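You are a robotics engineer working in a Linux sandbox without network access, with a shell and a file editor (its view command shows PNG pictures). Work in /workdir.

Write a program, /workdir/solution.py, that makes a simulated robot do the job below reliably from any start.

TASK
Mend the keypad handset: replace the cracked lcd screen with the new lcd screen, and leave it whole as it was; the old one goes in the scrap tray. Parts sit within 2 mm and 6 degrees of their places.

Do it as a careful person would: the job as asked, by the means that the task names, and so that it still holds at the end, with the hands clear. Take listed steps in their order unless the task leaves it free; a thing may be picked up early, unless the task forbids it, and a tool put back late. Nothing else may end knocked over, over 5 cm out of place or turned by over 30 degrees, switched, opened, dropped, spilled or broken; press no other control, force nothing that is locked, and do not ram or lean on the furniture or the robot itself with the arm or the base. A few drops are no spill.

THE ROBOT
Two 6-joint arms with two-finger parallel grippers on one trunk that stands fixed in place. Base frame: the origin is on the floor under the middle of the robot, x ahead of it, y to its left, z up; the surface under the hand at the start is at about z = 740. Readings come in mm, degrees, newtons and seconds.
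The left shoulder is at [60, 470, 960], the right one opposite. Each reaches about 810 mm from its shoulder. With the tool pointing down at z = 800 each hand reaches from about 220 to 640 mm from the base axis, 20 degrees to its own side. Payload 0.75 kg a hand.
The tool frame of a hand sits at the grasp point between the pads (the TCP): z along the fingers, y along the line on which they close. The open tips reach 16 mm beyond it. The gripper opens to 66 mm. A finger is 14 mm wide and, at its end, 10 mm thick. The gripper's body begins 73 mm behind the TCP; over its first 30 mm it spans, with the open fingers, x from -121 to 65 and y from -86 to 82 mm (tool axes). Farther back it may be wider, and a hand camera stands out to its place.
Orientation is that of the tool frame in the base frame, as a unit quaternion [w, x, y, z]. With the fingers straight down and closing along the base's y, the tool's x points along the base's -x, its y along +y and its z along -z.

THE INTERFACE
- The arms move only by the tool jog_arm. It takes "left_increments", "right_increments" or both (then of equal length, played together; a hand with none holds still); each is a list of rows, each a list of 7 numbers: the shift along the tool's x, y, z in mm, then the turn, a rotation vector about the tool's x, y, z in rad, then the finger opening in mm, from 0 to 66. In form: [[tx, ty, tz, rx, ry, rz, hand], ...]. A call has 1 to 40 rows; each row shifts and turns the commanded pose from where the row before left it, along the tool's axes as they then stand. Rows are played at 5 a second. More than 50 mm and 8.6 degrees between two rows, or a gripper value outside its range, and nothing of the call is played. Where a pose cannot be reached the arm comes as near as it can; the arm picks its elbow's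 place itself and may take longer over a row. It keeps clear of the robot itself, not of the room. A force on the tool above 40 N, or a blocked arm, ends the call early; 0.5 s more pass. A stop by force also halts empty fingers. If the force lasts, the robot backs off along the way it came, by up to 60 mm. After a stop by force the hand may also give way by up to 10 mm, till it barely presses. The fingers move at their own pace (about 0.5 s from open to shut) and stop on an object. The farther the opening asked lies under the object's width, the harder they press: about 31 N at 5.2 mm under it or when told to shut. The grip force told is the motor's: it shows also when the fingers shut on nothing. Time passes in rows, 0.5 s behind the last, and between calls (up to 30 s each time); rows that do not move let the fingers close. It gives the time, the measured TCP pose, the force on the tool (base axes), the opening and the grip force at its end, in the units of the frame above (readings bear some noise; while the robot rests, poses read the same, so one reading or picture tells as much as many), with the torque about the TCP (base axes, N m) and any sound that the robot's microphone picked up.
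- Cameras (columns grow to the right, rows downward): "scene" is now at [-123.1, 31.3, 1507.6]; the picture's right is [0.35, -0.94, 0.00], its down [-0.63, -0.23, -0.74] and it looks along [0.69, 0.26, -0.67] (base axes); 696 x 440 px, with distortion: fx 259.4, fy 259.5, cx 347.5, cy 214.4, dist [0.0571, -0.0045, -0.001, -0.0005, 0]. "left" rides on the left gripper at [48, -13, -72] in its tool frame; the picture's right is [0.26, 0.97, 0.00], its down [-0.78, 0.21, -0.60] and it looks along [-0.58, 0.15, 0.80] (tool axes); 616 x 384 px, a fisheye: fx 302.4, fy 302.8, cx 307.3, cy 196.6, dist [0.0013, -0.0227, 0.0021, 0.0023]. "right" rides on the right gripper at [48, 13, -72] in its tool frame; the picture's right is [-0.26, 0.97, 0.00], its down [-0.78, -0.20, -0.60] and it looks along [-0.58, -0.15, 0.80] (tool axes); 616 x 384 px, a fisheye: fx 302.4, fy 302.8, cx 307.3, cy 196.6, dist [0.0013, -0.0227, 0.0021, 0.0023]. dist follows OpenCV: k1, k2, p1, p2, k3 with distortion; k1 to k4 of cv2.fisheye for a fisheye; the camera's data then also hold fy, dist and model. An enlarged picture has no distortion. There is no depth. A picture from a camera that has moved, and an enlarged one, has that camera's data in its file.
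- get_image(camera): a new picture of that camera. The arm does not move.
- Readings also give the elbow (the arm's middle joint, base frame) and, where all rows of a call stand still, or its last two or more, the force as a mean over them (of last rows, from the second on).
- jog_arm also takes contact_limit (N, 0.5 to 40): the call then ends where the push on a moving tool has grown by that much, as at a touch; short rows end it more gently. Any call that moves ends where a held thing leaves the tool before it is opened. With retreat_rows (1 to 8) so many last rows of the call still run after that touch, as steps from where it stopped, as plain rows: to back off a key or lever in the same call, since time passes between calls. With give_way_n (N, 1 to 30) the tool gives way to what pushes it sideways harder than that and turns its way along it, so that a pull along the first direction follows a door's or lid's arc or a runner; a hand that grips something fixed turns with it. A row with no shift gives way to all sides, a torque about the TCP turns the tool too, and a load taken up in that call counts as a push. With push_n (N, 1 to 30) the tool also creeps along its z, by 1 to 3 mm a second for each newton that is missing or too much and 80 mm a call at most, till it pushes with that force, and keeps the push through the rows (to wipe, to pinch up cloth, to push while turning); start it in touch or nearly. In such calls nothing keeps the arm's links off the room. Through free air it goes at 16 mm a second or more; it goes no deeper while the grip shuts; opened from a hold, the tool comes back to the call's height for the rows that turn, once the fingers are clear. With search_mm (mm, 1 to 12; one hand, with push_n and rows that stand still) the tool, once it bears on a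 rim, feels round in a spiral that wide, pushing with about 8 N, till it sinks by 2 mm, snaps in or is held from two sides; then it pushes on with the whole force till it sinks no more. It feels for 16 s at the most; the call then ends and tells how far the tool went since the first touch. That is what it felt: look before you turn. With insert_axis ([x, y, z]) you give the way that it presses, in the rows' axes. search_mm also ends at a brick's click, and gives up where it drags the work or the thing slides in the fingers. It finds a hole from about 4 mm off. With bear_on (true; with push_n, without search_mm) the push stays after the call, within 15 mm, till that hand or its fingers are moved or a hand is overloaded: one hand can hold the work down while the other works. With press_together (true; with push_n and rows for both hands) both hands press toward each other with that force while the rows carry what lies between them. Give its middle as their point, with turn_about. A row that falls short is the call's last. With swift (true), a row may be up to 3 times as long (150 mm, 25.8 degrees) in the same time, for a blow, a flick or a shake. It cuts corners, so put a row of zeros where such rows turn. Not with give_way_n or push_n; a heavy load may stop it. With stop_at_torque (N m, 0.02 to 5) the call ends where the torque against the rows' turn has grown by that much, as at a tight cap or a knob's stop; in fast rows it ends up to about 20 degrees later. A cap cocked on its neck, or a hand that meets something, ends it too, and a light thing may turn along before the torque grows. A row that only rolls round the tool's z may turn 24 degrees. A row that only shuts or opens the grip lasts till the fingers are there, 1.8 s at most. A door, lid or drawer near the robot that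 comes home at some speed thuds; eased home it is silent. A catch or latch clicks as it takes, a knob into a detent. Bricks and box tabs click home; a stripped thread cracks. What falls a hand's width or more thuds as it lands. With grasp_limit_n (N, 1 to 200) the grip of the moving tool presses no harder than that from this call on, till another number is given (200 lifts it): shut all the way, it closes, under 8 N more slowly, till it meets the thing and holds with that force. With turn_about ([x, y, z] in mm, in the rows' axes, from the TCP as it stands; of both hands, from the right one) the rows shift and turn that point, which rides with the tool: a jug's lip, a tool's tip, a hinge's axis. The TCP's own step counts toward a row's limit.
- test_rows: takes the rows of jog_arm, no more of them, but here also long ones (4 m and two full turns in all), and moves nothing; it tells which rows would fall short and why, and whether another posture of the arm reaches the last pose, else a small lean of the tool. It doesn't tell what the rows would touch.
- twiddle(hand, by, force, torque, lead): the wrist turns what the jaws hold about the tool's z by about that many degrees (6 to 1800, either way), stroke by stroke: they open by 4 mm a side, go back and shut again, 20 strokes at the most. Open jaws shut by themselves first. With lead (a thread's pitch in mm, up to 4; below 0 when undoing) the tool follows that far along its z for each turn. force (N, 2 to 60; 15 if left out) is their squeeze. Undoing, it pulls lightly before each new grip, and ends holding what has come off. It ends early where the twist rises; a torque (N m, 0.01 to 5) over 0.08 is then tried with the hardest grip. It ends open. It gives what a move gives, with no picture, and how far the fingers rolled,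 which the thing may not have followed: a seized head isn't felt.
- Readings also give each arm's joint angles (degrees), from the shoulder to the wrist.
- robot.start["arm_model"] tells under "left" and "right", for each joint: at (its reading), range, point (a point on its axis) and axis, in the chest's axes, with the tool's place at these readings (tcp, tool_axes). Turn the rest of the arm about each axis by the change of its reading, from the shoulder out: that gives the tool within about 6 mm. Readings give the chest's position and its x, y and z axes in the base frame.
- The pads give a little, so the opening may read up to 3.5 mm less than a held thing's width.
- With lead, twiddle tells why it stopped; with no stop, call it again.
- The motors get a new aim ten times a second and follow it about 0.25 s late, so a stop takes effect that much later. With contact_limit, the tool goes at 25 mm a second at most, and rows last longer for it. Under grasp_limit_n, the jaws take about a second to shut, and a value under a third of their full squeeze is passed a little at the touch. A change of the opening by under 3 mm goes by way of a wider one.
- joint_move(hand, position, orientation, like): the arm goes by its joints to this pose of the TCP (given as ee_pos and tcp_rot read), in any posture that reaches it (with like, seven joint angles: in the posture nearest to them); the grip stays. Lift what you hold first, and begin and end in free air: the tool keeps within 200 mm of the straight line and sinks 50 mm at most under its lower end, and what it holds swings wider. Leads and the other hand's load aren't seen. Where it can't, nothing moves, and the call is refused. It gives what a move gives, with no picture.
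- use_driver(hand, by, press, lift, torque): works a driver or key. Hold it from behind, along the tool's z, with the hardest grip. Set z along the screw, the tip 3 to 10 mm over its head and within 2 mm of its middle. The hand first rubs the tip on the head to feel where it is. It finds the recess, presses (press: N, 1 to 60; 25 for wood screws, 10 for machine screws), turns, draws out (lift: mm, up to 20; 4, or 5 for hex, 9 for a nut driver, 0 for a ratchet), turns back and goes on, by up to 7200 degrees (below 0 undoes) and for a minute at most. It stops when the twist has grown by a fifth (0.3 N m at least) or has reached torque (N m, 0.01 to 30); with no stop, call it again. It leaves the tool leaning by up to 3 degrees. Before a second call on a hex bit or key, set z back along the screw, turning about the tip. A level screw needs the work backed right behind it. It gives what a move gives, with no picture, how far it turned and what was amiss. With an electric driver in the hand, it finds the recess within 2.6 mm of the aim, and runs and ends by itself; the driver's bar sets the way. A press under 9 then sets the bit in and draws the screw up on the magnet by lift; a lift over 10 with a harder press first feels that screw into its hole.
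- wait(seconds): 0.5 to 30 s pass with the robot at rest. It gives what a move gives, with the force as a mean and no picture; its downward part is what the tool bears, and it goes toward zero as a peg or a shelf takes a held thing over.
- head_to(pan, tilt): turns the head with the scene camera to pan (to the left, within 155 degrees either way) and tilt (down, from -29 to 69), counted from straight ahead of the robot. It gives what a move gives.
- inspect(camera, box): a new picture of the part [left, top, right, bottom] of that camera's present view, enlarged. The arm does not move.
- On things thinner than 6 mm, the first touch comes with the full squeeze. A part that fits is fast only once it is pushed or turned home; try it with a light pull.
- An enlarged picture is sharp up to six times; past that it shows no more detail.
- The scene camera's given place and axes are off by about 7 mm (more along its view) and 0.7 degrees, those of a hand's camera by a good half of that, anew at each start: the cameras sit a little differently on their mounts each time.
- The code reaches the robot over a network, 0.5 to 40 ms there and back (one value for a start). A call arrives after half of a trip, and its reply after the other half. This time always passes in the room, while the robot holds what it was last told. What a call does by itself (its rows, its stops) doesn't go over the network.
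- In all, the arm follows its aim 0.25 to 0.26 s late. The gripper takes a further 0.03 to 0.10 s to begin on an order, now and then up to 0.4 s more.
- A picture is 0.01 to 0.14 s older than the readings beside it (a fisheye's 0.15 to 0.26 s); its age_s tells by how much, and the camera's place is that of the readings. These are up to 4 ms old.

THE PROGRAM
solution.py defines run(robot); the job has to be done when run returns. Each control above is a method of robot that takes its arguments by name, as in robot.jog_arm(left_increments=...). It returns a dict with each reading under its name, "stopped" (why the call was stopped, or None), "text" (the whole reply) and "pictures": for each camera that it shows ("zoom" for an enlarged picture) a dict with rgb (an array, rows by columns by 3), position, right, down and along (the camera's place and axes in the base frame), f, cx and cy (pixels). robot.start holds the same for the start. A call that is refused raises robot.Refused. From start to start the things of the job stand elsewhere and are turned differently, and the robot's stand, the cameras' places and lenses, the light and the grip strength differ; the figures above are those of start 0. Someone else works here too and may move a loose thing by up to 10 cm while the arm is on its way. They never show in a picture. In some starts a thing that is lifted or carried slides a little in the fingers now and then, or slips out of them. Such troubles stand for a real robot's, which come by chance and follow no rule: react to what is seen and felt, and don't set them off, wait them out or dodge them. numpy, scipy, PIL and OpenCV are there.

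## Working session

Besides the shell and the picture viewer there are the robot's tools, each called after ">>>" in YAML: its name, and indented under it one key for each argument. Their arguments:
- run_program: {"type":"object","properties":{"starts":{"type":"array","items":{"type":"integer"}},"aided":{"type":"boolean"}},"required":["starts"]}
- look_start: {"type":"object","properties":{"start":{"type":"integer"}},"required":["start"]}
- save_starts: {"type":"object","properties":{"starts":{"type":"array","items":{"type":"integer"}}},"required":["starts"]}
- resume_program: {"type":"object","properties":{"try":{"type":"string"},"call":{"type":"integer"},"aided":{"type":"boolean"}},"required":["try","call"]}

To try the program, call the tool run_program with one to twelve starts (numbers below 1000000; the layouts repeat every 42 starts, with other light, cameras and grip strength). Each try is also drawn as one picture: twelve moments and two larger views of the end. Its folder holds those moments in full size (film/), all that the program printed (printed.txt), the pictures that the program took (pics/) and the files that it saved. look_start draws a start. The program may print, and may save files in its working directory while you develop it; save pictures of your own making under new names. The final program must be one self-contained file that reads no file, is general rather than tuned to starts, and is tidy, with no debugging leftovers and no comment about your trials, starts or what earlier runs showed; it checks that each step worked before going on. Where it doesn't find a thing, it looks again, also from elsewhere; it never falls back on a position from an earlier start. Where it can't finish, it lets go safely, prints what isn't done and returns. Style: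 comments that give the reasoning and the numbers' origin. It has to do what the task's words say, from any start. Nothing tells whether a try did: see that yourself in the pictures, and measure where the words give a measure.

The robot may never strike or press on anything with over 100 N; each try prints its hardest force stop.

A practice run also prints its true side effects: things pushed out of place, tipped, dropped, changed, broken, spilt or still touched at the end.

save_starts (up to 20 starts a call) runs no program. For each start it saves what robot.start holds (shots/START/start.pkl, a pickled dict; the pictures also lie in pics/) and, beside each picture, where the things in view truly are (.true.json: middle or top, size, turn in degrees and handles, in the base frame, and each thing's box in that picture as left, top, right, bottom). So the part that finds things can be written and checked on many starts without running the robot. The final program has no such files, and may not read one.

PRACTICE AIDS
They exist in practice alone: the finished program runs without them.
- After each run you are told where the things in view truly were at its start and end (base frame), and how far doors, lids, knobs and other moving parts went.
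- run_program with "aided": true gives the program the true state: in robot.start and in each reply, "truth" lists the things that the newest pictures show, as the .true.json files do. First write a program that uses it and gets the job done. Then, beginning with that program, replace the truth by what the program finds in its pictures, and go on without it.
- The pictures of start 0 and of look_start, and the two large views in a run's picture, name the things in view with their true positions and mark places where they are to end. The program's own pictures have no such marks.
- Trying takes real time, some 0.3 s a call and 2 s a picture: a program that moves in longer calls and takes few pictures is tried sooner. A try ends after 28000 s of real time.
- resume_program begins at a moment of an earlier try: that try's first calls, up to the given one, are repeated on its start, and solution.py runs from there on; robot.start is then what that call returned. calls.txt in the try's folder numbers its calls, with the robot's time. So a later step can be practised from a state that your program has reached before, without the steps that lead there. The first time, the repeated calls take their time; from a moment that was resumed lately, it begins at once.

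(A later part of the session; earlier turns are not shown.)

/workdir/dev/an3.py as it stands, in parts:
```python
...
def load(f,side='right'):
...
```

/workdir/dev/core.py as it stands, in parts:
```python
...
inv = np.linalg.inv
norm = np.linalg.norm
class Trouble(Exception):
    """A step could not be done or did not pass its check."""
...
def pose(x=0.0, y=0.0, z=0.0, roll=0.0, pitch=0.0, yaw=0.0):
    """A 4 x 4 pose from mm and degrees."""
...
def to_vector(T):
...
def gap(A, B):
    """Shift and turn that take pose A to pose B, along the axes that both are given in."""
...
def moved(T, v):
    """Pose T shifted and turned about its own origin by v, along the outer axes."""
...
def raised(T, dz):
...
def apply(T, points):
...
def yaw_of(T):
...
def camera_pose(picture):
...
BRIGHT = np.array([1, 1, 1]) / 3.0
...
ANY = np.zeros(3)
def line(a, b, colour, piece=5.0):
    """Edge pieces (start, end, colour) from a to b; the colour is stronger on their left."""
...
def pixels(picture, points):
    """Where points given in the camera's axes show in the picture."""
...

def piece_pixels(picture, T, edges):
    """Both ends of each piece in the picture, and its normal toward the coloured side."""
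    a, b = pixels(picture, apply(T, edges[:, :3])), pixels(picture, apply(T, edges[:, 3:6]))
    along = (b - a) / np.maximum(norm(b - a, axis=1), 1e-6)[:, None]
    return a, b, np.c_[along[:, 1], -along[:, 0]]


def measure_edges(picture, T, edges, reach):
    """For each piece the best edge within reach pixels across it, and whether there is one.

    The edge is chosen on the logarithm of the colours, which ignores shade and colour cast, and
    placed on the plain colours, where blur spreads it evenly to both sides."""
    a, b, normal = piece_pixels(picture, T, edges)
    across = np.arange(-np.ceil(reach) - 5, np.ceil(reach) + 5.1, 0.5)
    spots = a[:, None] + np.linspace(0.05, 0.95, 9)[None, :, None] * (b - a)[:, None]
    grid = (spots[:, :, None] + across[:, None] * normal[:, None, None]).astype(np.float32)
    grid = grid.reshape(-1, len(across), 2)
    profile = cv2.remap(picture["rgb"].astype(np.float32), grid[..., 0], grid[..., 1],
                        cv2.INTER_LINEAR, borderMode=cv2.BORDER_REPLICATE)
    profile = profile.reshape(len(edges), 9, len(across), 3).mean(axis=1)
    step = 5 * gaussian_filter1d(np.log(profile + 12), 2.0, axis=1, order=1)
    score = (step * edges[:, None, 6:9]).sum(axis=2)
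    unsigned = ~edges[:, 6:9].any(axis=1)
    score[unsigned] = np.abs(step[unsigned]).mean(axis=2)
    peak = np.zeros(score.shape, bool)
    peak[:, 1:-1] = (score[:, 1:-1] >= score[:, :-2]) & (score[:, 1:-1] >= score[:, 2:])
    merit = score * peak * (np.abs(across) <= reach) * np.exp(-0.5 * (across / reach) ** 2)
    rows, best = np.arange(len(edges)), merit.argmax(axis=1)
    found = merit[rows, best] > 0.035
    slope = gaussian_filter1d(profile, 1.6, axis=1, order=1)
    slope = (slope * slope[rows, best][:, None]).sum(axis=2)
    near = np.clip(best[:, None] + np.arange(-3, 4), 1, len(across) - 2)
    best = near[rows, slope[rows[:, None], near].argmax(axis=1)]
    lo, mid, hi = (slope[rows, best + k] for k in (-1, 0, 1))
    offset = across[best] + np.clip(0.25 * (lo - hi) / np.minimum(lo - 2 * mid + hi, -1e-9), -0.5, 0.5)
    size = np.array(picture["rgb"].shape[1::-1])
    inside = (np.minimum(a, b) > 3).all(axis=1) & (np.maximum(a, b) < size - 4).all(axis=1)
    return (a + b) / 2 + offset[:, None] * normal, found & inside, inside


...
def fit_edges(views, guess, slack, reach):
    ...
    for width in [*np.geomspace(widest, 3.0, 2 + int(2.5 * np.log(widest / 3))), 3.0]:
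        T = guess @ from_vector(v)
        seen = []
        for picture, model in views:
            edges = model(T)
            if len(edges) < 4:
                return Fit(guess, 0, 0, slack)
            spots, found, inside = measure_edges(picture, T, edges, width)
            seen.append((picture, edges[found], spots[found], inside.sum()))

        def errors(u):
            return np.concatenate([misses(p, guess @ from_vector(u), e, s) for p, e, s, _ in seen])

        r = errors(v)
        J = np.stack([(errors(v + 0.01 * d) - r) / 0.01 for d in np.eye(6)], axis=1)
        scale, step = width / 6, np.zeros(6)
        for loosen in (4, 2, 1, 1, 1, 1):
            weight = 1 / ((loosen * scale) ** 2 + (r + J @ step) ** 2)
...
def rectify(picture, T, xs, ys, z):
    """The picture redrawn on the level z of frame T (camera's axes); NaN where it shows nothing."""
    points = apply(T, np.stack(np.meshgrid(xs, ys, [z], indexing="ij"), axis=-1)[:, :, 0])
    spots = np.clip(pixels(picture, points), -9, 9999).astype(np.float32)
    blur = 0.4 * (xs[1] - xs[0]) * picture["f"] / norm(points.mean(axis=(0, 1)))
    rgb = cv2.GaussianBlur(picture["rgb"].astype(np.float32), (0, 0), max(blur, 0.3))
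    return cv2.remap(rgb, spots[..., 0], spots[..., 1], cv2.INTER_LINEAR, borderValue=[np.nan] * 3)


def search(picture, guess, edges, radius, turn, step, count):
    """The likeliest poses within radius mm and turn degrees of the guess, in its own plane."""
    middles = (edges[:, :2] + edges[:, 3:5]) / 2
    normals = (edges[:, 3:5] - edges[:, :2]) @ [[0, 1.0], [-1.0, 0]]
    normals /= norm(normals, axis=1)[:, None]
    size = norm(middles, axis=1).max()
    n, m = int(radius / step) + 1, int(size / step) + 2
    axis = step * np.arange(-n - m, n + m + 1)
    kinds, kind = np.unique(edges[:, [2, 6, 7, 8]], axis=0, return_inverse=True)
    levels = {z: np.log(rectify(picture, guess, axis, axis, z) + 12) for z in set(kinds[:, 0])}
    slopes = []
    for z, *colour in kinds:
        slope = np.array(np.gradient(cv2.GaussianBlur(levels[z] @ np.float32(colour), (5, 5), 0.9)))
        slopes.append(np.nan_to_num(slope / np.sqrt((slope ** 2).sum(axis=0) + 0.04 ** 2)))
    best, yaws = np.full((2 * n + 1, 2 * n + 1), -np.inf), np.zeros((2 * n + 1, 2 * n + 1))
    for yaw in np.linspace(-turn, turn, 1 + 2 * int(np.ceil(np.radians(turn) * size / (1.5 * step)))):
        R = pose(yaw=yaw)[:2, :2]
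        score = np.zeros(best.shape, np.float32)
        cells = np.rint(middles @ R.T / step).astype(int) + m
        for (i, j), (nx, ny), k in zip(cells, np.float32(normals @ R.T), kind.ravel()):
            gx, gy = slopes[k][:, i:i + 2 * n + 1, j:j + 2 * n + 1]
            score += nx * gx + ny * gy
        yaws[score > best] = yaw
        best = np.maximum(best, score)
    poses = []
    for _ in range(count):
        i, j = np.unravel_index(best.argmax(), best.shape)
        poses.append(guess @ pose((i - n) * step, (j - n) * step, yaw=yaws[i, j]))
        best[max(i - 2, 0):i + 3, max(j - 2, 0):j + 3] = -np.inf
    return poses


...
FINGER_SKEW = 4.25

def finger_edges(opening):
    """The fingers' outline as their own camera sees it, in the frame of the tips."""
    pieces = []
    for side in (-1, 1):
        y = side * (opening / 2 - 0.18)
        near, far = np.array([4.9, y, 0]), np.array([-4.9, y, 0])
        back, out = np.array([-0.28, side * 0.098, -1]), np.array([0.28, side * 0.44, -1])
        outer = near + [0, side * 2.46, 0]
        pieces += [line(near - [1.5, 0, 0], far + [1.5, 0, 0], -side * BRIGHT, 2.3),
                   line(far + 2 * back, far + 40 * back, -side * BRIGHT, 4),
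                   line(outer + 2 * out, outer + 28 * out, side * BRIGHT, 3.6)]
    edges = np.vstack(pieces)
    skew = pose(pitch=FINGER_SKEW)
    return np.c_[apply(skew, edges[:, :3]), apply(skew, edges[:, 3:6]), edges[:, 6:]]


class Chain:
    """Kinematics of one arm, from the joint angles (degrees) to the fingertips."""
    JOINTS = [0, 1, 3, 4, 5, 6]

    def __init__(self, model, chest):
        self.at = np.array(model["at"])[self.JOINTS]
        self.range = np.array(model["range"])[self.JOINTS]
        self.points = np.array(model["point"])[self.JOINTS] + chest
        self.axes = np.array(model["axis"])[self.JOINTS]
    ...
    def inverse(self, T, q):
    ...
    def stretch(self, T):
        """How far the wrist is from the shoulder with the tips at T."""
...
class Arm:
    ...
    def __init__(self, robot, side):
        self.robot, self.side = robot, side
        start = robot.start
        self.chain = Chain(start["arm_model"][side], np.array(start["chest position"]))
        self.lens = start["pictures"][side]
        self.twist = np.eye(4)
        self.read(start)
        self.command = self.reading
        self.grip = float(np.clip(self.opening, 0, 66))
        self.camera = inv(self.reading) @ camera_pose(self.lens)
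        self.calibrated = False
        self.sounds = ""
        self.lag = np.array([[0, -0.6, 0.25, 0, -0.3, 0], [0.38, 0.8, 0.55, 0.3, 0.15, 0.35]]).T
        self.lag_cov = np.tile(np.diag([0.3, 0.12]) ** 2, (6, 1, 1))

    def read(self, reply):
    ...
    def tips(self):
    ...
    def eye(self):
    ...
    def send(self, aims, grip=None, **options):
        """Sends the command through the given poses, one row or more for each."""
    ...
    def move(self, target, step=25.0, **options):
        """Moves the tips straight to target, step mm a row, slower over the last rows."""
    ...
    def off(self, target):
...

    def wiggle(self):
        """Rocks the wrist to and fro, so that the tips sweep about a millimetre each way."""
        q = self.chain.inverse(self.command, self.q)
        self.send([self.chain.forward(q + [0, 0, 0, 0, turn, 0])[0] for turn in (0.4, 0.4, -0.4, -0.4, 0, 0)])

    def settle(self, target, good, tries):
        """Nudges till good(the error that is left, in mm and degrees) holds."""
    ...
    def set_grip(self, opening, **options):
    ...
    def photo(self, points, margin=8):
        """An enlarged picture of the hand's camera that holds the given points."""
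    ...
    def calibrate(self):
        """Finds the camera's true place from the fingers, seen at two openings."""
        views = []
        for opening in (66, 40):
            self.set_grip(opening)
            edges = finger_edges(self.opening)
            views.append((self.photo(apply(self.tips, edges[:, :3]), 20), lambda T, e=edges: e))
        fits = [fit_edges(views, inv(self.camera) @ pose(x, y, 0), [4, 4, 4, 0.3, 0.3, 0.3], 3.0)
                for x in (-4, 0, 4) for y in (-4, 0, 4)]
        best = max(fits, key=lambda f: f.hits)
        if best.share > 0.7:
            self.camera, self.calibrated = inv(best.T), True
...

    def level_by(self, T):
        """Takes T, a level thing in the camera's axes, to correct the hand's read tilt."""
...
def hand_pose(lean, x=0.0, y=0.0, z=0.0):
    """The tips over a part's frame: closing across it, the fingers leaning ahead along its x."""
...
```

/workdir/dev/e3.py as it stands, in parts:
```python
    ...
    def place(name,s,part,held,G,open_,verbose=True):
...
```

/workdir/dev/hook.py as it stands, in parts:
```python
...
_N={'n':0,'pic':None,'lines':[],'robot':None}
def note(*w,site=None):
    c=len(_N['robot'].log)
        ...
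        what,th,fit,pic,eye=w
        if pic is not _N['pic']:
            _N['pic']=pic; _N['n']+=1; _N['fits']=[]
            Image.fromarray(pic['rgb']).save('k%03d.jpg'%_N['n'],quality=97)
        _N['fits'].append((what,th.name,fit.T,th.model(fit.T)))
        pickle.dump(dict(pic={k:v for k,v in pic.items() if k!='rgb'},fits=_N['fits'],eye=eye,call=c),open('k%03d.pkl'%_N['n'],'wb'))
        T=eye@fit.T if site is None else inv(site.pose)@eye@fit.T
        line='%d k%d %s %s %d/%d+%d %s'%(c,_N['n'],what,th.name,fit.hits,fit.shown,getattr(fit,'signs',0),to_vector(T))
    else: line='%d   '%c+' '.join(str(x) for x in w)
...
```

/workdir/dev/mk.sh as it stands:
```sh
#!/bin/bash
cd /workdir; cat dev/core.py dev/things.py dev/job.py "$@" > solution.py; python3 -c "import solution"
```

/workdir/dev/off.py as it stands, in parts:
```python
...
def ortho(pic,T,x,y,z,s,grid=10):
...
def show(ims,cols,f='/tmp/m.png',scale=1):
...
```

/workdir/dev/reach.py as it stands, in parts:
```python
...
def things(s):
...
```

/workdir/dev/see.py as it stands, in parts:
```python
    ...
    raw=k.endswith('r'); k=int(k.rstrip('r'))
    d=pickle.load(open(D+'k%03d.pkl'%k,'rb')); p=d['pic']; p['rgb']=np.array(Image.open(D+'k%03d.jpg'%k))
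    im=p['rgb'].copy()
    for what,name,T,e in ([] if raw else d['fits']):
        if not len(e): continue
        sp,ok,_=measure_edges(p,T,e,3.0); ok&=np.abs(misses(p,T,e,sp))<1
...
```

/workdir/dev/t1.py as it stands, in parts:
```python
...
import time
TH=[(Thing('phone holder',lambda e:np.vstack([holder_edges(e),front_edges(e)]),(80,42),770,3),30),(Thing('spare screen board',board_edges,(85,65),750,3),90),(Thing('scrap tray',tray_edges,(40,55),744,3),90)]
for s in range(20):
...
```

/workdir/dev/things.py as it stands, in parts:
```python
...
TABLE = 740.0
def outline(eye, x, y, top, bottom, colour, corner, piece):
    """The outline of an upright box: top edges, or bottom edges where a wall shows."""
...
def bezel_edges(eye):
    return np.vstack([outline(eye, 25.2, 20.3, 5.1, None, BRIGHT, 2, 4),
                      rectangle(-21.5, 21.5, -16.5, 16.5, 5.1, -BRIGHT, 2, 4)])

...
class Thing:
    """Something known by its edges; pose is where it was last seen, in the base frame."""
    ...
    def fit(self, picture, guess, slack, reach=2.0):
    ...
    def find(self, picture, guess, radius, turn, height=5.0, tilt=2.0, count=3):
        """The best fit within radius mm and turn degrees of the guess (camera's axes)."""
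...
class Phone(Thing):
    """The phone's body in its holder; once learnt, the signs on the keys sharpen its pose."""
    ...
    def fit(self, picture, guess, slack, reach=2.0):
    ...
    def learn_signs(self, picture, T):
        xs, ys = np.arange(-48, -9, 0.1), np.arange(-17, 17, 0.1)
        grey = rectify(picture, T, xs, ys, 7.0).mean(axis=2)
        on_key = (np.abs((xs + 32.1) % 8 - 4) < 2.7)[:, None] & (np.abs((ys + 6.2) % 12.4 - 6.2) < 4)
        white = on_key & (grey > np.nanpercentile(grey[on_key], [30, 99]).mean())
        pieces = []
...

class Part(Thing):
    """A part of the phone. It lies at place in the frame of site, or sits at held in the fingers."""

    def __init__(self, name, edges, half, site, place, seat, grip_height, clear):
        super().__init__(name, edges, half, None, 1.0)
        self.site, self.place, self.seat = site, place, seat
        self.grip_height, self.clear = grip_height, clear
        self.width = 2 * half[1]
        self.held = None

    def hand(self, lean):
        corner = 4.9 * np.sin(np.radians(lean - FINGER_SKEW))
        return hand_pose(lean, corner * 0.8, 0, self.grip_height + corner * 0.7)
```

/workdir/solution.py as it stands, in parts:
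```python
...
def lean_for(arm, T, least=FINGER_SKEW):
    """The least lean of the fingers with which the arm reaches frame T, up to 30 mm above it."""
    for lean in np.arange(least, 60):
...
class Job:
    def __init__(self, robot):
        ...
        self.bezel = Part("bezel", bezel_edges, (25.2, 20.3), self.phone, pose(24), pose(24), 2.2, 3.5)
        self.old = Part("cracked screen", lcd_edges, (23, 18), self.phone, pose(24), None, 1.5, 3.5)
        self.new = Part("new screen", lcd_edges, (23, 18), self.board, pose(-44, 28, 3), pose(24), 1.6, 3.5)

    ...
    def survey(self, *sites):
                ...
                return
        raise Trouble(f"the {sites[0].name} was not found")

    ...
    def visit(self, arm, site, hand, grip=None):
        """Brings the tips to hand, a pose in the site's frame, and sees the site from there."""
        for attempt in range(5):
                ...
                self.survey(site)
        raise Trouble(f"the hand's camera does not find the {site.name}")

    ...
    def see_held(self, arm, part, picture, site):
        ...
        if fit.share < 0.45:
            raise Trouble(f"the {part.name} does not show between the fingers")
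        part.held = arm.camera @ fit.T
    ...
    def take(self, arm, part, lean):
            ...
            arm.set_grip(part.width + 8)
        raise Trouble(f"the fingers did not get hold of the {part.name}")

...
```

View /tmp/m.png

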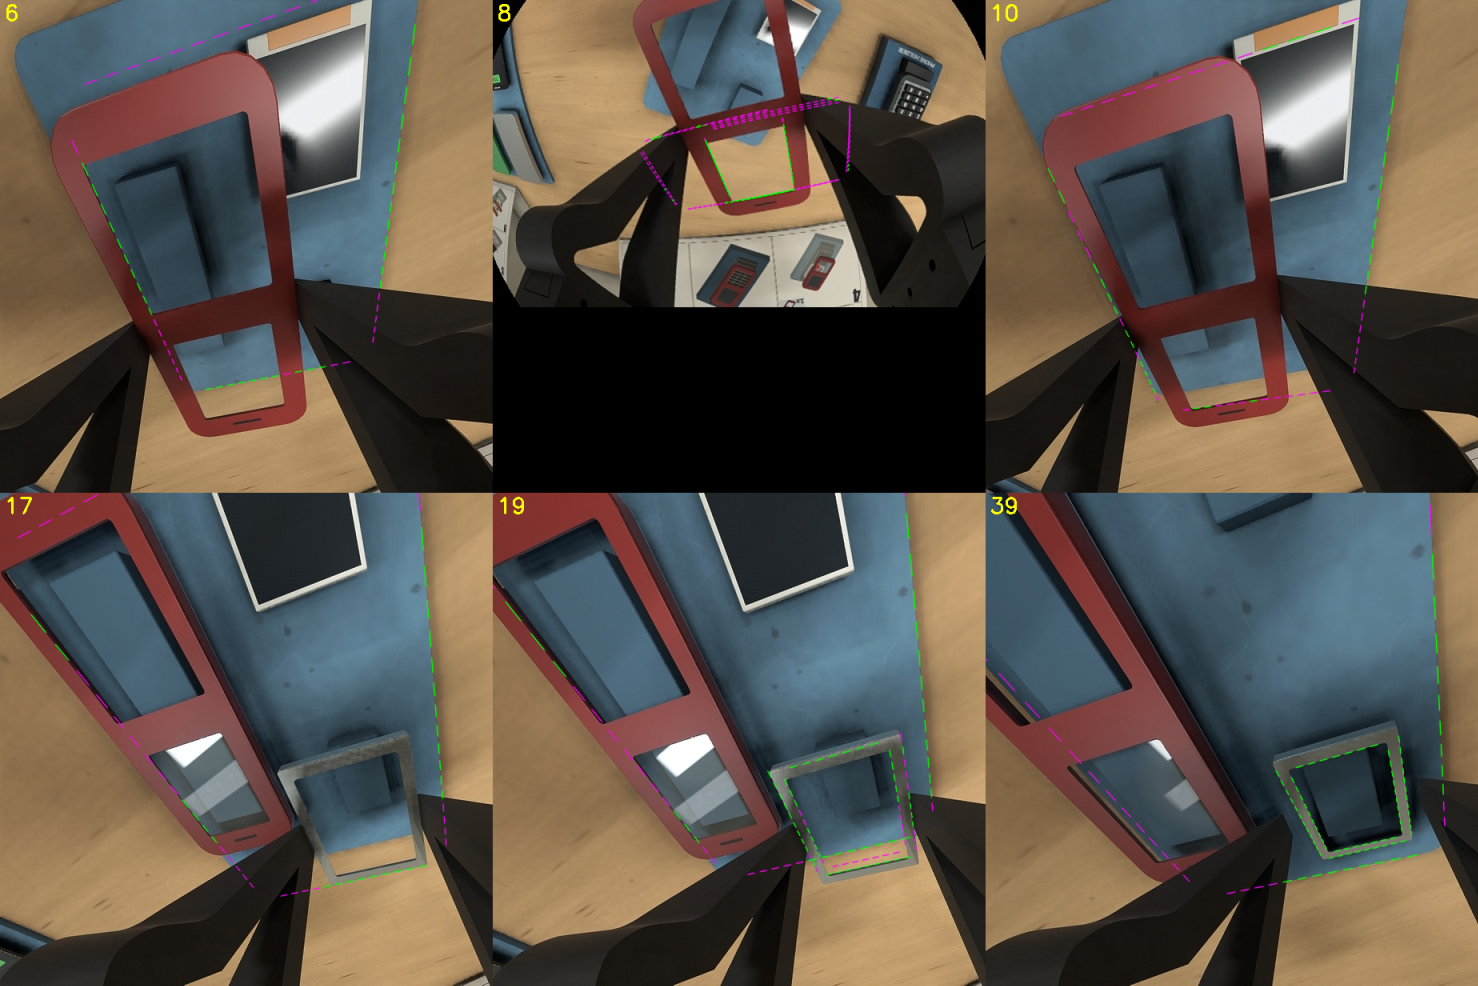

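```bash
cd /workdir; cat >> dev/off.py <<'E'
def K(run,k):
    D=glob.glob('/workdir/runs/%s_*'%run)[0]+'/'
    d=pickle.load(open(D+'k%03d.pkl'%k,'rb')); d['pic']['rgb']=np.array(Image.open(D+'k%03d.jpg'%k)); return d
np.set_printoptions(linewidth=200,formatter={'float':lambda x:'%.2f'%x})
E
cat > dev/t3.py <<'E'
exec(open('/workdir/dev/off.py').read()); exec(open('/workdir/dev/things.py').read())
def un(eye):
    e=bezel_edges(eye); e[:,6:]=0; return e
ref=K('010',16)['fits'][-1][2]
ims=[]
for k in (14,16,17,18,19,39,44,45,46,47):
    d=K('010',k); T=d['fits'][-1][2]
    if k in(17,18,19): T=ref
    if k==45: T=K('010',44)['fits'][-1][2]
    o=[]
    for e in (bezel_edges,un):
        f=Thing('b',e,(25,20),0,1).fit(d['pic'],T,[1.5,.5,1.5,3,3,2],0.7); o.append('%d/%d %s'%(f.hits,f.shown,to_vector(inv(T)@f.T)))
    print(k,*o)
    if k in (19,45,46): ims.append(cv2.resize(ortho(d['pic'],f.T,(-32,32),(-27,27),5.1,9,0),None,fx=1,fy=1))
show(ims,3)
E
python3 dev/t3.py
```

```text
14 67/67 [-0.00 0.00 0.00 0.00 -0.01 0.00] 67/67 [-0.00 0.00 0.00 0.00 -0.01 0.00]
16 67/67 [-0.00 -0.00 -0.00 -0.00 -0.01 -0.00] 67/67 [-0.00 -0.00 -0.00 -0.00 -0.01 -0.00]
17 39/67 [0.03 0.11 -0.12 0.40 -0.01 0.29] 66/67 [-0.00 0.01 -0.03 -0.17 -0.02 -0.05]
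18 28/67 [-0.03 -0.15 -0.02 -0.84 0.03 -0.52] 59/67 [-0.01 -0.03 -0.03 -0.08 -0.02 -0.01]
19 39/67 [0.04 -0.01 -0.12 -0.15 0.01 -0.05] 64/67 [0.02 -0.01 -0.07 -0.13 -0.02 -0.04]
39 67/67 [-0.04 0.00 0.05 0.06 0.09 0.00] 67/67 [-0.04 0.00 0.05 0.06 0.09 0.00]
44 67/67 [-0.01 0.01 0.01 0.03 0.01 0.01] 67/67 [-0.01 0.01 0.01 0.03 0.01 0.01]
45 44/67 [0.23 -0.01 -0.26 -0.49 -0.28 -0.31] 63/67 [0.05 -0.01 -0.02 0.05 -0.11 0.21]
46 60/67 [-0.01 0.00 0.01 0.02 0.02 -0.00] 61/67 [-0.02 0.00 0.02 0.02 0.02 0.00]
47 66/67 [-0.00 0.00 0.00 0.01 0.00 -0.00] 67/67 [0.01 -0.00 -0.01 -0.02 0.00 0.00]
```

View /tmp/m.png

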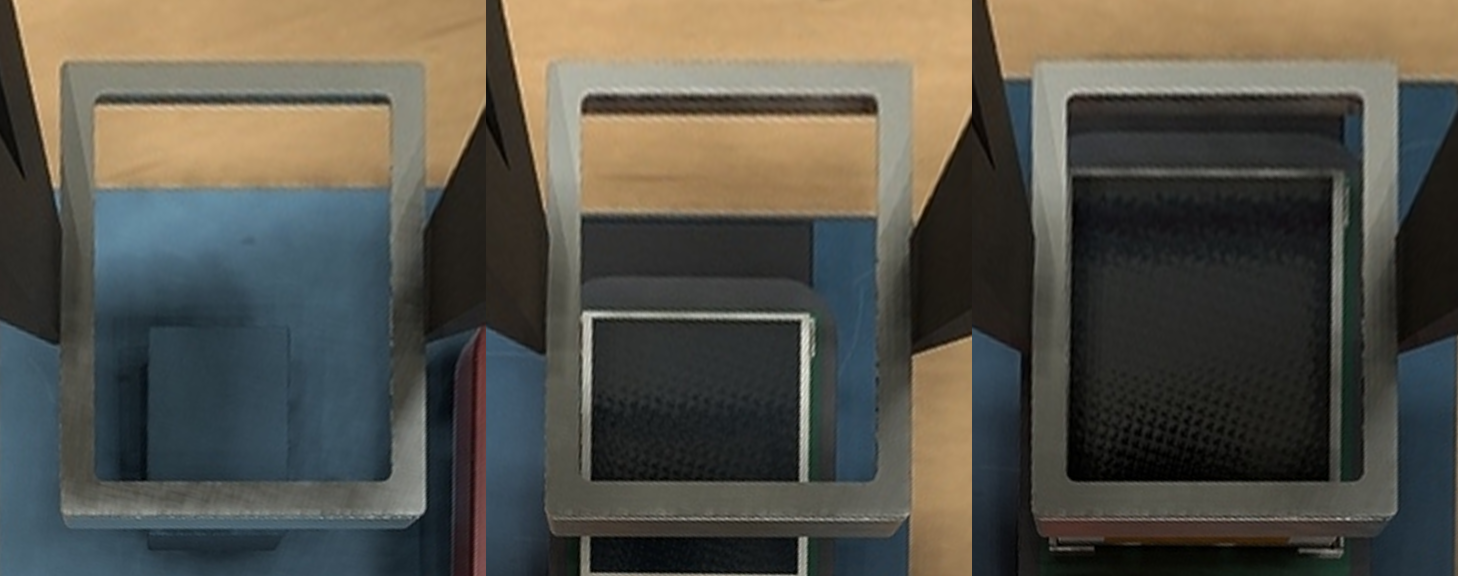

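```bash
cd /workdir; python3 - <<'E'
s=open('dev/core.py').read()
# masks in measure_edges
s=s.replace('''    merit = score * peak * (np.abs(across) <= reach) * np.exp(-0.5 * (across / reach) ** 2)
''','''    merit = score * peak * (np.abs(across) <= reach) * np.exp(-0.5 * (across / reach) ** 2)
    clear = sample(picture["clear"], grid).reshape(len(edges), 9, -1).mean(axis=1) > 0.7
    merit *= clear
''')
s=s.replace('''    profile = cv2.remap(picture["rgb"].astype(np.float32), grid[..., 0], grid[..., 1],
                        cv2.INTER_LINEAR, borderMode=cv2.BORDER_REPLICATE)
    profile = profile.reshape(len(edges), 9, len(across), 3).mean(axis=1)
''','''    profile = sample(picture["colours"], grid).reshape(len(edges), 9, -1, 3).mean(axis=1)
''')
s=s.replace('''    size = np.array(picture["rgb"].shape[1::-1])
    inside = (np.minimum(a, b) > 3).all(axis=1) & (np.maximum(a, b) < size - 4).all(axis=1)
    return (a + b) / 2 + offset[:, None] * normal, found & inside, inside
''','''    return (a + b) / 2 + offset[:, None] * normal, found, clear[:, len(across) // 2]
''')
s=s.replace('''def piece_pixels(''','''def prepare(picture, solids=()):
    """The picture with its colours as numbers and a map of where the view is clear.

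    solids: (corners, windows) of things in the way, in the camera's axes; a window is a list of
    outlines, and shows what lies inside all of them."""
    def hull(points):
        spots = np.clip(pixels(picture, points), -20000, 20000).astype(np.int32)
        return cv2.fillConvexPoly(np.zeros(clear.shape, np.uint8), cv2.convexHull(spots), 1)

    clear = np.pad(np.ones(np.subtract(picture["rgb"].shape[:2], 8), np.float32), 4)
    for corners, windows in solids:
        hidden = hull(corners)
        for outlines in windows:
            hidden &= 1 - np.min([hull(points) for points in outlines], axis=0)
        clear[hidden > 0] = 0
    return {**picture, "colours": picture["rgb"].astype(np.float32), "clear": clear}


def sample(image, spots):
    spots = np.clip(spots, -9, 9999).astype(np.float32)
    return cv2.remap(image, spots[..., 0], spots[..., 1], cv2.INTER_LINEAR, borderMode=cv2.BORDER_REPLICATE)


def piece_pixels(''')
s=s.replace('''    grid = (spots[:, :, None] + across[:, None] * normal[:, None, None]).astype(np.float32)
    grid = grid.reshape(-1, len(across), 2)
''','''    grid = (spots[:, :, None] + across[:, None] * normal[:, None, None]).reshape(-1, len(across), 2)
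''')
s=s.replace('''            seen.append((picture, edges[found], spots[found], inside.sum()))
''','''            seen.append((picture, edges[found], spots[found], (inside | found).sum()))
''')
s=s.replace('''    spots = np.clip(pixels(picture, points), -9, 9999).astype(np.float32)
    blur = 0.4 * (xs[1] - xs[0]) * picture["f"] / norm(points.mean(axis=(0, 1)))
    rgb = cv2.GaussianBlur(picture["rgb"].astype(np.float32), (0, 0), max(blur, 0.3))
    return cv2.remap(rgb, spots[..., 0], spots[..., 1], cv2.INTER_LINEAR, borderValue=[np.nan] * 3)
''','''    spots = pixels(picture, points)
    blur = 0.4 * (xs[1] - xs[0]) * picture["f"] / norm(points.mean(axis=(0, 1)))
    clear = np.where(picture["clear"] > 0, np.float32(1), np.float32(0))
    weight = sample(cv2.GaussianBlur(clear, (0, 0), max(blur, 0.3)), spots)[..., None]
    rgb = sample(cv2.GaussianBlur(picture["colours"] * clear[..., None], (0, 0), max(blur, 0.3)), spots)
    return rgb / np.maximum(weight, 1e-3), weight[..., 0] > 0.5
''')
a=s.index("    levels = {z: np.log(rectify"); b=s.index("    poses = []\n")
s=s[:a]+'''    levels = {z: rectify(picture, guess, axis, axis, z) for z in set(kinds[:, 0])}
    fields = [edge_field(*levels[z], colour) for z, *colour in kinds]
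    power = np.where(edges[:, 6:9].any(axis=1), 1, 2)
    best, yaws = np.full((2 * n + 1, 2 * n + 1), -np.inf), np.zeros((2 * n + 1, 2 * n + 1))
    for yaw in np.linspace(-turn, turn, 1 + 2 * int(np.ceil(np.radians(turn) * size / (1.5 * step)))):
        score = np.zeros(best.shape, np.float32)
        cells = np.rint(middles @ pose(yaw=yaw)[:2, :2].T / step).astype(int) + m
        angles = np.float32(power * (normals + np.radians(yaw)))
        for (i, j), nx, ny, k in zip(cells, np.cos(angles), np.sin(angles), kind.ravel()):
            gx, gy = fields[k][:, i:i + 2 * n + 1, j:j + 2 * n + 1]
            score += nx * gx + ny * gy
        yaws[score > best] = yaw
        best = np.maximum(best, score)
'''+s[b:]
s=s.replace('''    normals = (edges[:, 3:5] - edges[:, :2]) @ [[0, 1.0], [-1.0, 0]]
    normals /= norm(normals, axis=1)[:, None]
''','''    normals = np.arctan2(edges[:, 4] - edges[:, 1], edges[:, 3] - edges[:, 0]) + np.pi / 2
''')
s=s.replace('''def search(''','''def edge_field(rgb, clear, colour):
    """Vectors up to 1 long across the edges of that colour; for any colour, at twice the angle."""
    gx, gy = np.gradient(np.log(rgb + 12), axis=(0, 1))
    inner = cv2.erode(clear.astype(np.uint8), np.ones((3, 3), np.uint8))[..., None]
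    gx, gy = (cv2.GaussianBlur(g * inner, (5, 5), 0.9) for g in (gx, gy))
    if any(colour):
        gx, gy = gx @ np.float32(colour), gy @ np.float32(colour)
        return np.array([gx, gy]) / np.sqrt(gx ** 2 + gy ** 2 + 0.04 ** 2)
    return np.array([gx ** 2 - gy ** 2, 2 * gx * gy]).mean(axis=3) / ((gx ** 2 + gy ** 2).mean(axis=2) + 0.04 ** 2)


def search(''')
# finger solids
a=s.index("def finger_edges"); b=s.index("class Chain")
s=s[:a]+'''def finger_outlines(opening):
    """For each finger: its side, three corners of its tip and the ways of its outline from there."""
    skew = pose(pitch=FINGER_SKEW)
    for side in (-1, 1):
        y = side * (opening / 2 - 0.18)
        yield side, *apply(skew, [(4.9, y, 0), (-4.9, y, 0), (4.9, y + side * 2.46, 0),
                                  (-0.28, side * 0.098, -1), (0.28, side * 0.44, -1)])


def finger_edges(opening):
    """The fingers' outline as their own camera sees it, in the frame of the tips."""
    pieces = []
    for side, near, far, outer, back, out in finger_outlines(opening):
        pieces += [line(0.85 * near + 0.15 * far, 0.15 * near + 0.85 * far, -side * BRIGHT, 2.3),
                   line(far + 2 * back, far + 40 * back, -side * BRIGHT, 4),
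                   line(outer + 2 * out, outer + 28 * out, side * BRIGHT, 3.6)]
    return np.vstack(pieces)


def finger_solids(opening, T):
    return [(apply(T, [near, far, outer, far + 60 * back, outer + 45 * out]), [])
            for _, near, far, outer, back, out in finger_outlines(opening)]


'''+s[b:]
s=s.replace('''views.append((self.photo(apply(self.tips, edges[:, :3]), 20), lambda T, e=edges: e))''','''views.append((prepare(self.photo(apply(self.tips, edges[:, :3]), 20)), lambda T, e=edges: e))''')
s=s.replace('''        self.calibrated = False
''','''        self.calibrated = False
        self.load = None
''')
s=s.replace('''    def wiggle(self):
        """Rocks the wrist to and fro, so that the tips sweep about a millimetre each way."""
        q = self.chain.inverse(self.command, self.q)
''','''    def wiggle(self, shift):
        """Shifts the command and rocks the wrist, so that the tips sweep about a millimetre each way."""
        q = self.chain.inverse(moved(self.command, shift), self.q)
''')
open('dev/core.py','w').write(s)

s=open('dev/things.py').read()
s=s.replace('''outline(eye, 25.2, 20.3, 5.1, None, BRIGHT, 2, 4)''','''outline(eye, 25.2, 20.3, 5.1, None, ANY, 2, 4)''').replace("5.1, -BRIGHT, 2, 4)","5.1, ANY, 2, 4)")
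s=s.replace("grey = rectify(picture, T, xs, ys, 7.0).mean(axis=2)","grey = rectify(picture, T, xs, ys, 7.0)[0].mean(axis=2)").replace("np.nanpercentile","np.percentile")
a=s.index("class Part")
s=s[:a]+'''class Part(Thing):
    """A part of the phone: it lies at pose, or sits at held in the frame of the fingertips."""

    def __init__(self, name, edges, half, heights, windows, seat, grip_height, clear):
        super().__init__(name, edges, half, TABLE + 12, 1.0)
        self.heights, self.windows, self.seat = heights, windows, seat
        self.grip_height, self.clear = grip_height, clear
        self.width = 2 * half[1]
        self.held = None

    def hand(self, lean):
        corner = 4.9 * np.sin(np.radians(lean - FINGER_SKEW))
        return hand_pose(lean, corner * 0.8, 0, self.grip_height + corner * 0.7)

    def solid(self, T, margin):
        """What the part hides when it is at T, give or take margin mm."""
        def window(x0, x1, y, z):
            return apply(T, [(x, side * (y - margin), z) for x in (x0 + margin, x1 - margin) for side in (-1, 1)])

        corners = np.vstack([self.corners(T @ pose(z=z), margin) for z in self.heights])
        return corners, [[window(x0, x1, y, z) for z in (under, self.heights[1])] for x0, x1, y, under in self.windows]
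'''
open('dev/things.py','w').write(s)
s=open('dev/off.py').read()
s=s.replace("d['pic']['rgb']=np.array(Image.open(D+'k%03d.jpg'%k)); return d","d['pic']['rgb']=np.array(Image.open(D+'k%03d.jpg'%k)); c=d['pic'].get('clear'); d['pic']=prepare(d['pic'])\n    if c is not None: d['pic']['clear']=np.float32(cv2.imdecode(c,0))\n    return d")
open('dev/off.py','w').write(s)
s=open('dev/see.py').read()
s=s.replace("d=pickle.load(open(D+'k%03d.pkl'%k,'rb')); p=d['pic']; p['rgb']=np.array(Image.open(D+'k%03d.jpg'%k))","d=K(sys.argv[1],k); p=d['pic']")
s=s.replace("    im=p['rgb'].copy()\n","    im=p['rgb'].copy()\n    if not raw: im[cv2.morphologyEx(np.uint8(p['clear']),cv2.MORPH_GRADIENT,np.ones((2,2),np.uint8))>0]=(0,255,255)\n")
open('dev/see.py','w').write(s)
E
cat > dev/job.py <<'E'


# ---------------------------------------------------------------- the job

def note(*words, **things):
    pass


def levelled(T):
    return pose(*T[:3, 3], yaw=yaw_of(T))


def tilt_of(T):
    return np.degrees(np.arccos(min(T[2, 2], 1.0)))


def lean_for(arm, T, least=FINGER_SKEW):
    """The least lean of the fingers with which the arm reaches frame T, up to 30 mm above it."""
    for lean in np.arange(least, 60):
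        if arm.chain.stretch(T @ hand_pose(lean, z=30)) < 590:
            break
    return lean


def outward(arm, T):
    """A level frame at T whose x points away from the arm's shoulder."""
    way = T[:2, 3] - arm.chain.shoulder[:2]
    return pose(*T[:3, 3], yaw=np.degrees(np.arctan2(way[1], way[0])))


class Job:
    def __init__(self, robot):
        self.robot = robot
        self.left, self.right = Arm(robot, "left"), Arm(robot, "right")
        self.scene = camera_pose(robot.start["pictures"]["scene"])
        self.scene_error = np.zeros(3)
        self.phone = Phone()
        self.board = Thing("spare screen board", board_edges, (85, 65), TABLE + 10, 3.0)
        self.tray = Thing("scrap tray", tray_edges, (40, 55), TABLE + 4, 3.0)
        self.front = Part("front", front_edges, (57.9, 25.2), (-2, 5.8),
                          [(-48.6, -8.3, 18.45, 4), (4.65, 45.05, 16.5, 4)], pose(), 1.8, 4.5)
        self.bezel = Part("bezel", bezel_edges, (25.2, 20.3), (0, 5.1), [(-21.5, 21.5, 16.5, 1)], pose(23.9), 2.2, 3.2)
        self.old = Part("cracked screen", lcd_edges, (23, 18), (0, 4), [], pose(23.85), 1.6, 3.2)
        self.new = Part("new screen", lcd_edges, (23, 18), (0, 4), [], pose(23.85), 1.7, 3.2)

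    # ---- getting about

    def stand_aside(self, arm):
        if arm.tips[2, 3] < TABLE + 150:
            arm.move(raised(arm.tips, 60), step=15)
        arm.move(hand_pose(FINGER_SKEW, 300, 330 if arm is self.left else -330, TABLE + 240), step=40)

    def travel(self, arm, target, grip=None):
        if norm(gap(arm.tips, target)[:2]) > 20:
            lowest = 0.0
            if arm.load:
                lowest = min(arm.load.corners(T @ arm.load.held)[:, 2].min() - T[2, 3] for T in (arm.tips, target))
            height = max(target[2, 3], self.phone.pose[2, 3] + 22 - lowest)
            if arm.tips[2, 3] < height - 4:
                arm.move(raised(arm.tips, height - arm.tips[2, 3]), step=12)
            if height > target[2, 3] + 4:
                arm.move(raised(target, height - target[2, 3]), grip=grip)
        arm.move(target, grip=grip)

    # ---- looking with the scene camera

    def scene_view(self, spot, half_width, solids=()):
        way = spot - self.scene[:3, 3]
        self.robot.head_to(pan=float(np.degrees(np.arctan2(way[1], way[0]))),
                           tilt=float(min(np.degrees(np.arctan2(-way[2], norm(way[:2]))), 68)))
        lens = self.robot.start["pictures"]["scene"]
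        half = np.array([1, 0.72]) * lens["f"] * half_width / norm(way)
        middle = np.array([lens["cx"], lens["cy"]])
        picture = self.robot.inspect(camera="scene", box=[int(v) for v in (*(middle - half), *(middle + half))])
        picture = picture["pictures"]["zoom"]
        self.scene = moved(camera_pose(picture), self.scene_error)
        return prepare(picture, [part.solid(inv(self.scene) @ part.pose, 6) for part in solids])

    def spot(self, site, picture, guess, radius):
        fit = site.find(picture, inv(self.scene) @ guess, radius, 90, 0.5, 0.3)
        note("spot", site, fit, picture, self.scene)
        if fit.share < 0.45 or fit.hits < 16:
            return False
        site.pose = levelled(self.scene @ fit.T)
        return True

    def survey(self, *sites):
        for arm in (self.left, self.right):
            self.stand_aside(arm)
        for y, half_width in [(-50, 560), (-250, 400), (150, 400), (-50, 700)]:
            picture = self.scene_view(np.array([450, y, TABLE]), half_width)
            sites = [site for site in sites if not self.spot(site, picture, pose(450, y, site.level), 380)]
            if not sites:
                return
        raise Trouble(f"the {sites[0].name} was not found")

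    def look_again(self, arm, site):
        other = self.board if site is self.phone else self.phone
        if arm is self.right:
            over = pose(*other.pose[:2, 3], self.phone.pose[2, 3] + 28)
            self.travel(arm, over @ hand_pose(lean_for(arm, over)))
            if self.spot(site, self.scene_view(site.pose[:3, 3], 300), levelled(site.pose), 150):
                return
        self.survey(site)

    def hunt(self, arm, part):
        self.stand_aside(arm)
        twins = [other for other in (self.old, self.new) if other is not part and other.pose is not None]
        for centre in (part.pose, self.phone.pose, self.board.pose, self.tray.pose):
            guess = pose(*centre[:2, 3], part.level, yaw=yaw_of(part.pose))
            picture = self.scene_view(guess[:3, 3], 200, twins)
            fit = part.find(picture, inv(self.scene) @ guess, 150, 90 if part is self.bezel else 180, 0.5, 8, 8)
            note("hunt", part, fit, picture, self.scene)
            if fit.share > 0.6 and fit.hits > 30:
                part.pose = self.scene @ fit.T
                return
        raise Trouble(f"the {part.name} was not found")

    # ---- looking with a hand's camera

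    def view(self, arm, points, solids=()):
        """A picture of the points, masked where the fingers or parts hide them."""
        part = arm.load
        if part:
            points = np.vstack([points, part.corners(arm.tips @ part.held, 4)])
        picture = arm.photo(points)
        hidden = finger_solids(arm.opening, inv(arm.camera))
        if part:
            self.see_held(arm, part, prepare(picture))
            hidden.append(part.solid(inv(arm.camera) @ part.held, 1.2))
        return prepare(picture, hidden + [other.solid(inv(arm.eye) @ other.pose, 3) for other in solids])

    def see_held(self, arm, part, picture):
        guess = inv(arm.camera) @ part.held
        fit = part.fit(picture, guess, [1.5, 0.5, 1.5, 3, 3, 2], 0.7)
        if fit.share < 0.8:
            fits = [part.fit(picture, guess, [1.5, 0.5, 1.5, 3, 3, 2], 2.0)]
            fits += [part.find(picture, guess @ pose(roll=roll, pitch=pitch), 12, 8, 3, 4, 1)
                     for roll, pitch in [(0, 0), (5, 0), (-5, 0), (0, 8), (0, -8), (0, 16), (0, -16)]]
            fit = max([fit] + fits, key=lambda f: f.hits)
        note("held", part, fit, picture, arm.camera, was=part.held)
        if fit.share < 0.45:
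            raise Trouble(f"the {part.name} does not show between the fingers")
        part.held = arm.camera @ fit.T

    def accept(self, arm, site, fit):
        if fit.hits < 12 or fit.share < 0.55 or fit.spread[:2].max() > 2.0:
            return False
        if site is self.phone:
            arm.level_by(fit.T)
        site.pose = arm.eye @ fit.T
        return True

    def meet_phone(self, arm):
        """The hand's first look at the phone, from high above, which shows how the hand is tilted."""
        phone = self.phone
        for attempt in range(3):
            if not arm.calibrated:
                arm.calibrate()
            above = levelled(phone.pose) @ pose(-25 - 15 * attempt, 0, 90 + 20 * attempt)
            self.travel(arm, above @ hand_pose(lean_for(arm, above)))
            picture = self.view(arm, phone.corners(phone.pose, 50))
            fit = max((phone.find(picture, inv(arm.eye) @ phone.pose @ pose(z=z), 80, 20, 8, 3) for z in (0, -10, 10)),
                      key=lambda f: f.hits)
            note("meet", phone, fit, picture, arm.eye)
            if arm.calibrated and self.accept(arm, phone, fit):
                return
            self.survey(phone)
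        raise Trouble(f"the {arm.side} hand's camera does not find its fingers and the phone")

    def in_front(self, arm, site):
        return [self.front] if site is self.board and arm.load is self.bezel else []

    def visit(self, arm, site, hand, grip=None):
        """Brings the tips to hand, a pose in the site's frame, and sees the site from there."""
        for _ in range(6):
            self.travel(arm, levelled(site.pose) @ hand, grip)
            picture = self.view(arm, site.corners(site.pose, 15), self.in_front(arm, site))
            fit = site.find(picture, inv(arm.eye) @ levelled(site.pose), 35, 10, 3, 1)
            note("visit", site, fit, picture, arm.eye)
            if not self.accept(arm, site, fit):
                self.look_again(arm, site)
            elif arm.off(site.pose @ hand) < 15:
                return picture
        raise Trouble(f"the hand's camera does not find the {site.name}")

    def glance(self, arm):
        """A new picture of the phone after a short move, and its pose from that."""
        phone = self.phone
        picture = self.view(arm, phone.corners(phone.pose))
        fit = phone.fit(picture, inv(arm.eye) @ phone.pose, [1, 1, 1, 0.3, 0.3, 0.3])
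        note("glance", phone, fit, picture, arm.eye)
        if not self.accept(arm, phone, fit):
            raise Trouble("the phone is no longer where it was")
        return picture

    def see_lying(self, arm, part, radius, picture=None):
        picture = picture or self.view(arm, part.corners(part.pose, radius))
        best = None
        trials = [(0, 0, 0)] + [(z, 0, 0) for z in (-6, 6, -12, 12, 18)]
        trials += [(z, roll, pitch) for z in (0, -8, 10) for roll, pitch in [(0, 15), (0, -15), (15, 0), (-15, 0)]]
        for z, roll, pitch in trials:
            guess = inv(arm.eye) @ raised(part.pose, z) @ pose(roll=roll, pitch=pitch)
            fit = part.find(picture, guess, radius, radius, 3, 4, 2)
            if best is None or fit.hits > best.hits:
                best = fit
            if best.share > 0.85 and best.hits > 40:
                break
        note("lying", part, best, picture, arm.eye, site=self.phone)
        if best.share < 0.6 or best.hits < 30:
            return False
        part.pose = arm.eye @ best.T
        return True

    # ---- handling

    def take(self, arm, part, least):
        def grasp():
            frame = levelled(part.pose)
            return frame @ part.hand(lean_for(arm, frame, least))

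        for _ in range(5):
            height = max(30, self.phone.pose[2, 3] + 22 - part.pose[2, 3])
            self.travel(arm, raised(grasp(), height), part.width + 9)
            if not self.see_lying(arm, part, 30):
                self.hunt(arm, part)
            elif arm.off(raised(grasp(), height)) < 15:
                break
        else:
            raise Trouble(f"the hand's camera does not find the {part.name}")
        arm.move(raised(grasp(), 9), step=8)
        if not self.see_lying(arm, part, 8):
            raise Trouble(f"the {part.name} is no longer where it was")
        target = grasp()
        arm.settle(raised(target, 7), lambda e: norm(e[:2]) < 1.3 and abs(e[5]) < 1, 4)
        arm.move(raised(target, 0.5), step=2.5)
        arm.settle(target, lambda e: norm(e[:2]) < 1.5 and abs(e[2]) < 0.5, 5)
        note("at grip", gap(target, arm.tips))
        arm.set_grip(0, grasp_limit_n=7)
        arm.set_grip(0, grasp_limit_n=200)
        note("gripped", gap(target, arm.tips), arm.opening)
        if not -3.5 < arm.opening - part.width < 0.5:
            raise Trouble(f"the fingers did not get hold of the {part.name}")
        arm.load, part.held = part, inv(arm.tips) @ part.pose
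        self.phone.closed = False
        arm.move(raised(arm.tips, 8), step=2, free=False)
        arm.move(raised(target, 22), step=8)

    def let_go(self, arm):
        part = arm.load
        part.pose, part.held, arm.load = arm.tips @ part.held, None, None
        arm.set_grip(part.width + 6)
        arm.move(raised(arm.tips, 8), step=2.5)
        arm.move(raised(arm.tips, 20), step=8)

    def park(self, arm, place):
        part = arm.load
        self.visit(arm, self.board, pose(*place[:2, 3], 42) @ inv(part.held))
        target = levelled(self.board.pose) @ place @ inv(part.held)
        arm.move(raised(target, 15), step=8)
        arm.settle(raised(target, 15), lambda e: norm(e[:2]) < 1.5, 3)
        arm.move(raised(target, -1.0), step=2, free=False)
        note("parked", gap(target, arm.tips))
        self.let_go(arm)
        self.see_lying(arm, part, 12)

    def scrap(self, arm):
        part, tray = arm.load, self.tray
        frame = outward(arm, tray.pose)
        hand = inv(levelled(tray.pose)) @ frame @ hand_pose(lean_for(arm, frame, 10))
        self.visit(arm, tray, raised(hand, 55))
        corners = part.corners(hand @ part.held)
        target = levelled(tray.pose) @ moved(hand, [*-corners[:, :2].mean(axis=0), 2 - corners[:, 2].min()])
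        arm.settle(raised(target, 30), lambda e: norm(e[:2]) < 3, 3)
        arm.move(target, step=5, free=False)
        self.let_go(arm)
        part.pose = pose(*part.pose[:2, 3], tray.pose[2, 3], yaw=yaw_of(part.pose))
        picture = self.visit(arm, tray, raised(hand, 55))
        if not self.see_lying(arm, part, 30, picture):
            raise Trouble(f"the {part.name} does not show in the tray")
        note("in tray", to_vector(inv(tray.pose) @ part.pose))

    def seat(self, arm):
        part, phone = arm.load, self.phone
        self.visit(arm, phone, raised(part.seat, 24) @ inv(part.held))
        arm.move(raised(phone.pose @ part.seat @ inv(part.held), part.clear + 4), step=8)
        self.glance(arm)
        note("grip", to_vector(inv(part.held)))
        arm.sounds = ""
        for hop in range(15):
            target = phone.pose @ part.seat @ inv(part.held)
            radial = outward(arm, target)[:2, :2]

            def lined_up(e):
                return (np.all(np.abs(e[:2] @ radial) < [0.6, 0.25])
                        and abs(e[2]) < 1.0 and abs(e[5]) < 0.25 and norm(e[3:5]) < 0.6)
            arm.settle(raised(target, part.clear), lined_up, 6)
            note("hover", gap(target, arm.tips))
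            arm.move(raised(target, -1), step=1.5, free=False, rest=False)
            note("down", gap(target, arm.tips), arm.force)
            for _ in range(4):
                error = gap(target, arm.tips)
                if "snap" in arm.sounds or part is self.new and error[2] < 0.6 or norm(error[:2]) > 3:
                    break
                arm.wiggle([*-0.7 * (error[:2] @ radial[:, 0]) * radial[:, 0], -0.7])
                note("wiggled", gap(target, arm.tips), arm.force)
            self.glance(arm)
            at = inv(phone.pose @ part.seat) @ arm.tips @ part.held
            note("at", to_vector(at))
            if "snap" in arm.sounds or at[2, 3] < 0.8:
                break
        if part is not self.new:
            for _ in range(8):
                if "snap" in arm.sounds:
                    break
                arm.send([raised(arm.command, -2.5)] * 2)
                note("push", gap(target, arm.tips), arm.force)
        self.let_go(arm)
        phone.closed = part is self.front
        self.see_lying(arm, part, 8, self.glance(arm))

    def mend(self):
        right, left, phone = self.right, self.left, self.phone
        self.survey(phone, self.board, self.tray)
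        spotted = phone.pose
        self.meet_phone(right)
        lean = lean_for(right, levelled(phone.pose) @ pose(24))
        picture = self.visit(right, phone, raised(self.front.hand(lean), 30), 60)
        phone.learn_signs(picture, inv(right.eye) @ phone.pose)
        self.scene_error = phone.pose[:3, 3] - spotted[:3, 3]
        for site in (self.board, self.tray):
            site.pose = moved(site.pose, self.scene_error)
        for part in (self.front, self.bezel, self.old):
            part.pose = phone.pose @ part.seat
        self.new.pose = self.board.pose @ pose(-44, 28, 3)
        note("lean", lean, to_vector(right.twist), self.scene_error)
        self.take(right, self.front, lean)
        self.park(right, pose(2, -35, 4.9))
        self.take(right, self.bezel, lean)
        self.park(right, pose(40, 28, -5))
        if lean_for(left, phone.pose @ pose(24)) < 17:
            self.stand_aside(right)
            self.meet_phone(left)
            self.old.pose = phone.pose @ self.old.seat
            self.take(left, self.old, FINGER_SKEW)
            self.scrap(left)
            self.stand_aside(left)
        else:
            self.take(right, self.old, lean)
            self.scrap(right)
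        for part in (self.new, self.bezel, self.front):
            self.take(right, part, lean)
            self.seat(right)
        self.stand_aside(right)


def run(robot):
    Job(robot).mend()
E
python3 - <<'E'
s=open('/workdir/dev/hook.py').read()
s=s.replace("def note(*w,site=None):","def note(*w,site=None,was=None):")
s=s.replace("if pic is not _N['pic']:\n            _N['pic']=pic;","if pic['rgb'] is not _N['pic']:\n            _N['pic']=pic['rgb'];")
s=s.replace("pic={k:v for k,v in pic.items() if k!='rgb'}","pic={**{k:v for k,v in pic.items() if k not in('rgb','colours')},'clear':cv2.imencode('.png',np.uint8(pic['clear']))[1]}")
s=s.replace("        line='%d k%d","        if was is not None: T=inv(was)@eye@fit.T\n        line='%d k%d")
open('/workdir/dev/hook.py','w').write(s)
E
dev/mk.sh dev/hook.py; cat dev/t1.py
```

```text
exec(open('/workdir/dev/off.py').read()); exec(open('/workdir/dev/things.py').read())
from reach import things
import time
TH=[(Thing('phone holder',lambda e:np.vstack([holder_edges(e),front_edges(e)]),(80,42),770,3),30),(Thing('spare screen board',board_edges,(85,65),750,3),90),(Thing('scrap tray',tray_edges,(40,55),744,3),90)]
for s in range(20):
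    st=pickle.load(open(f'/workdir/shots/{s}/start.pkl','rb')); p=st['pictures']['scene']; C=camera_pose(p); t=things(s); o=''
    for th,turn in TH:
        t0=time.time()
        f=th.find(p,inv(C)@pose(450,-50,th.level),380,turn,.5,.3)
        v=to_vector(C@f.T); k=t[th.name]
        o+=' | %2d/%2d %6.1f %6.1f %5.1f %.1fs'%(f.hits,f.shown,v[0]-k['centre'][0],v[1]-k['centre'][1],v[5]-k['yaw']-90,time.time()-t0)
    print(s,o)
```

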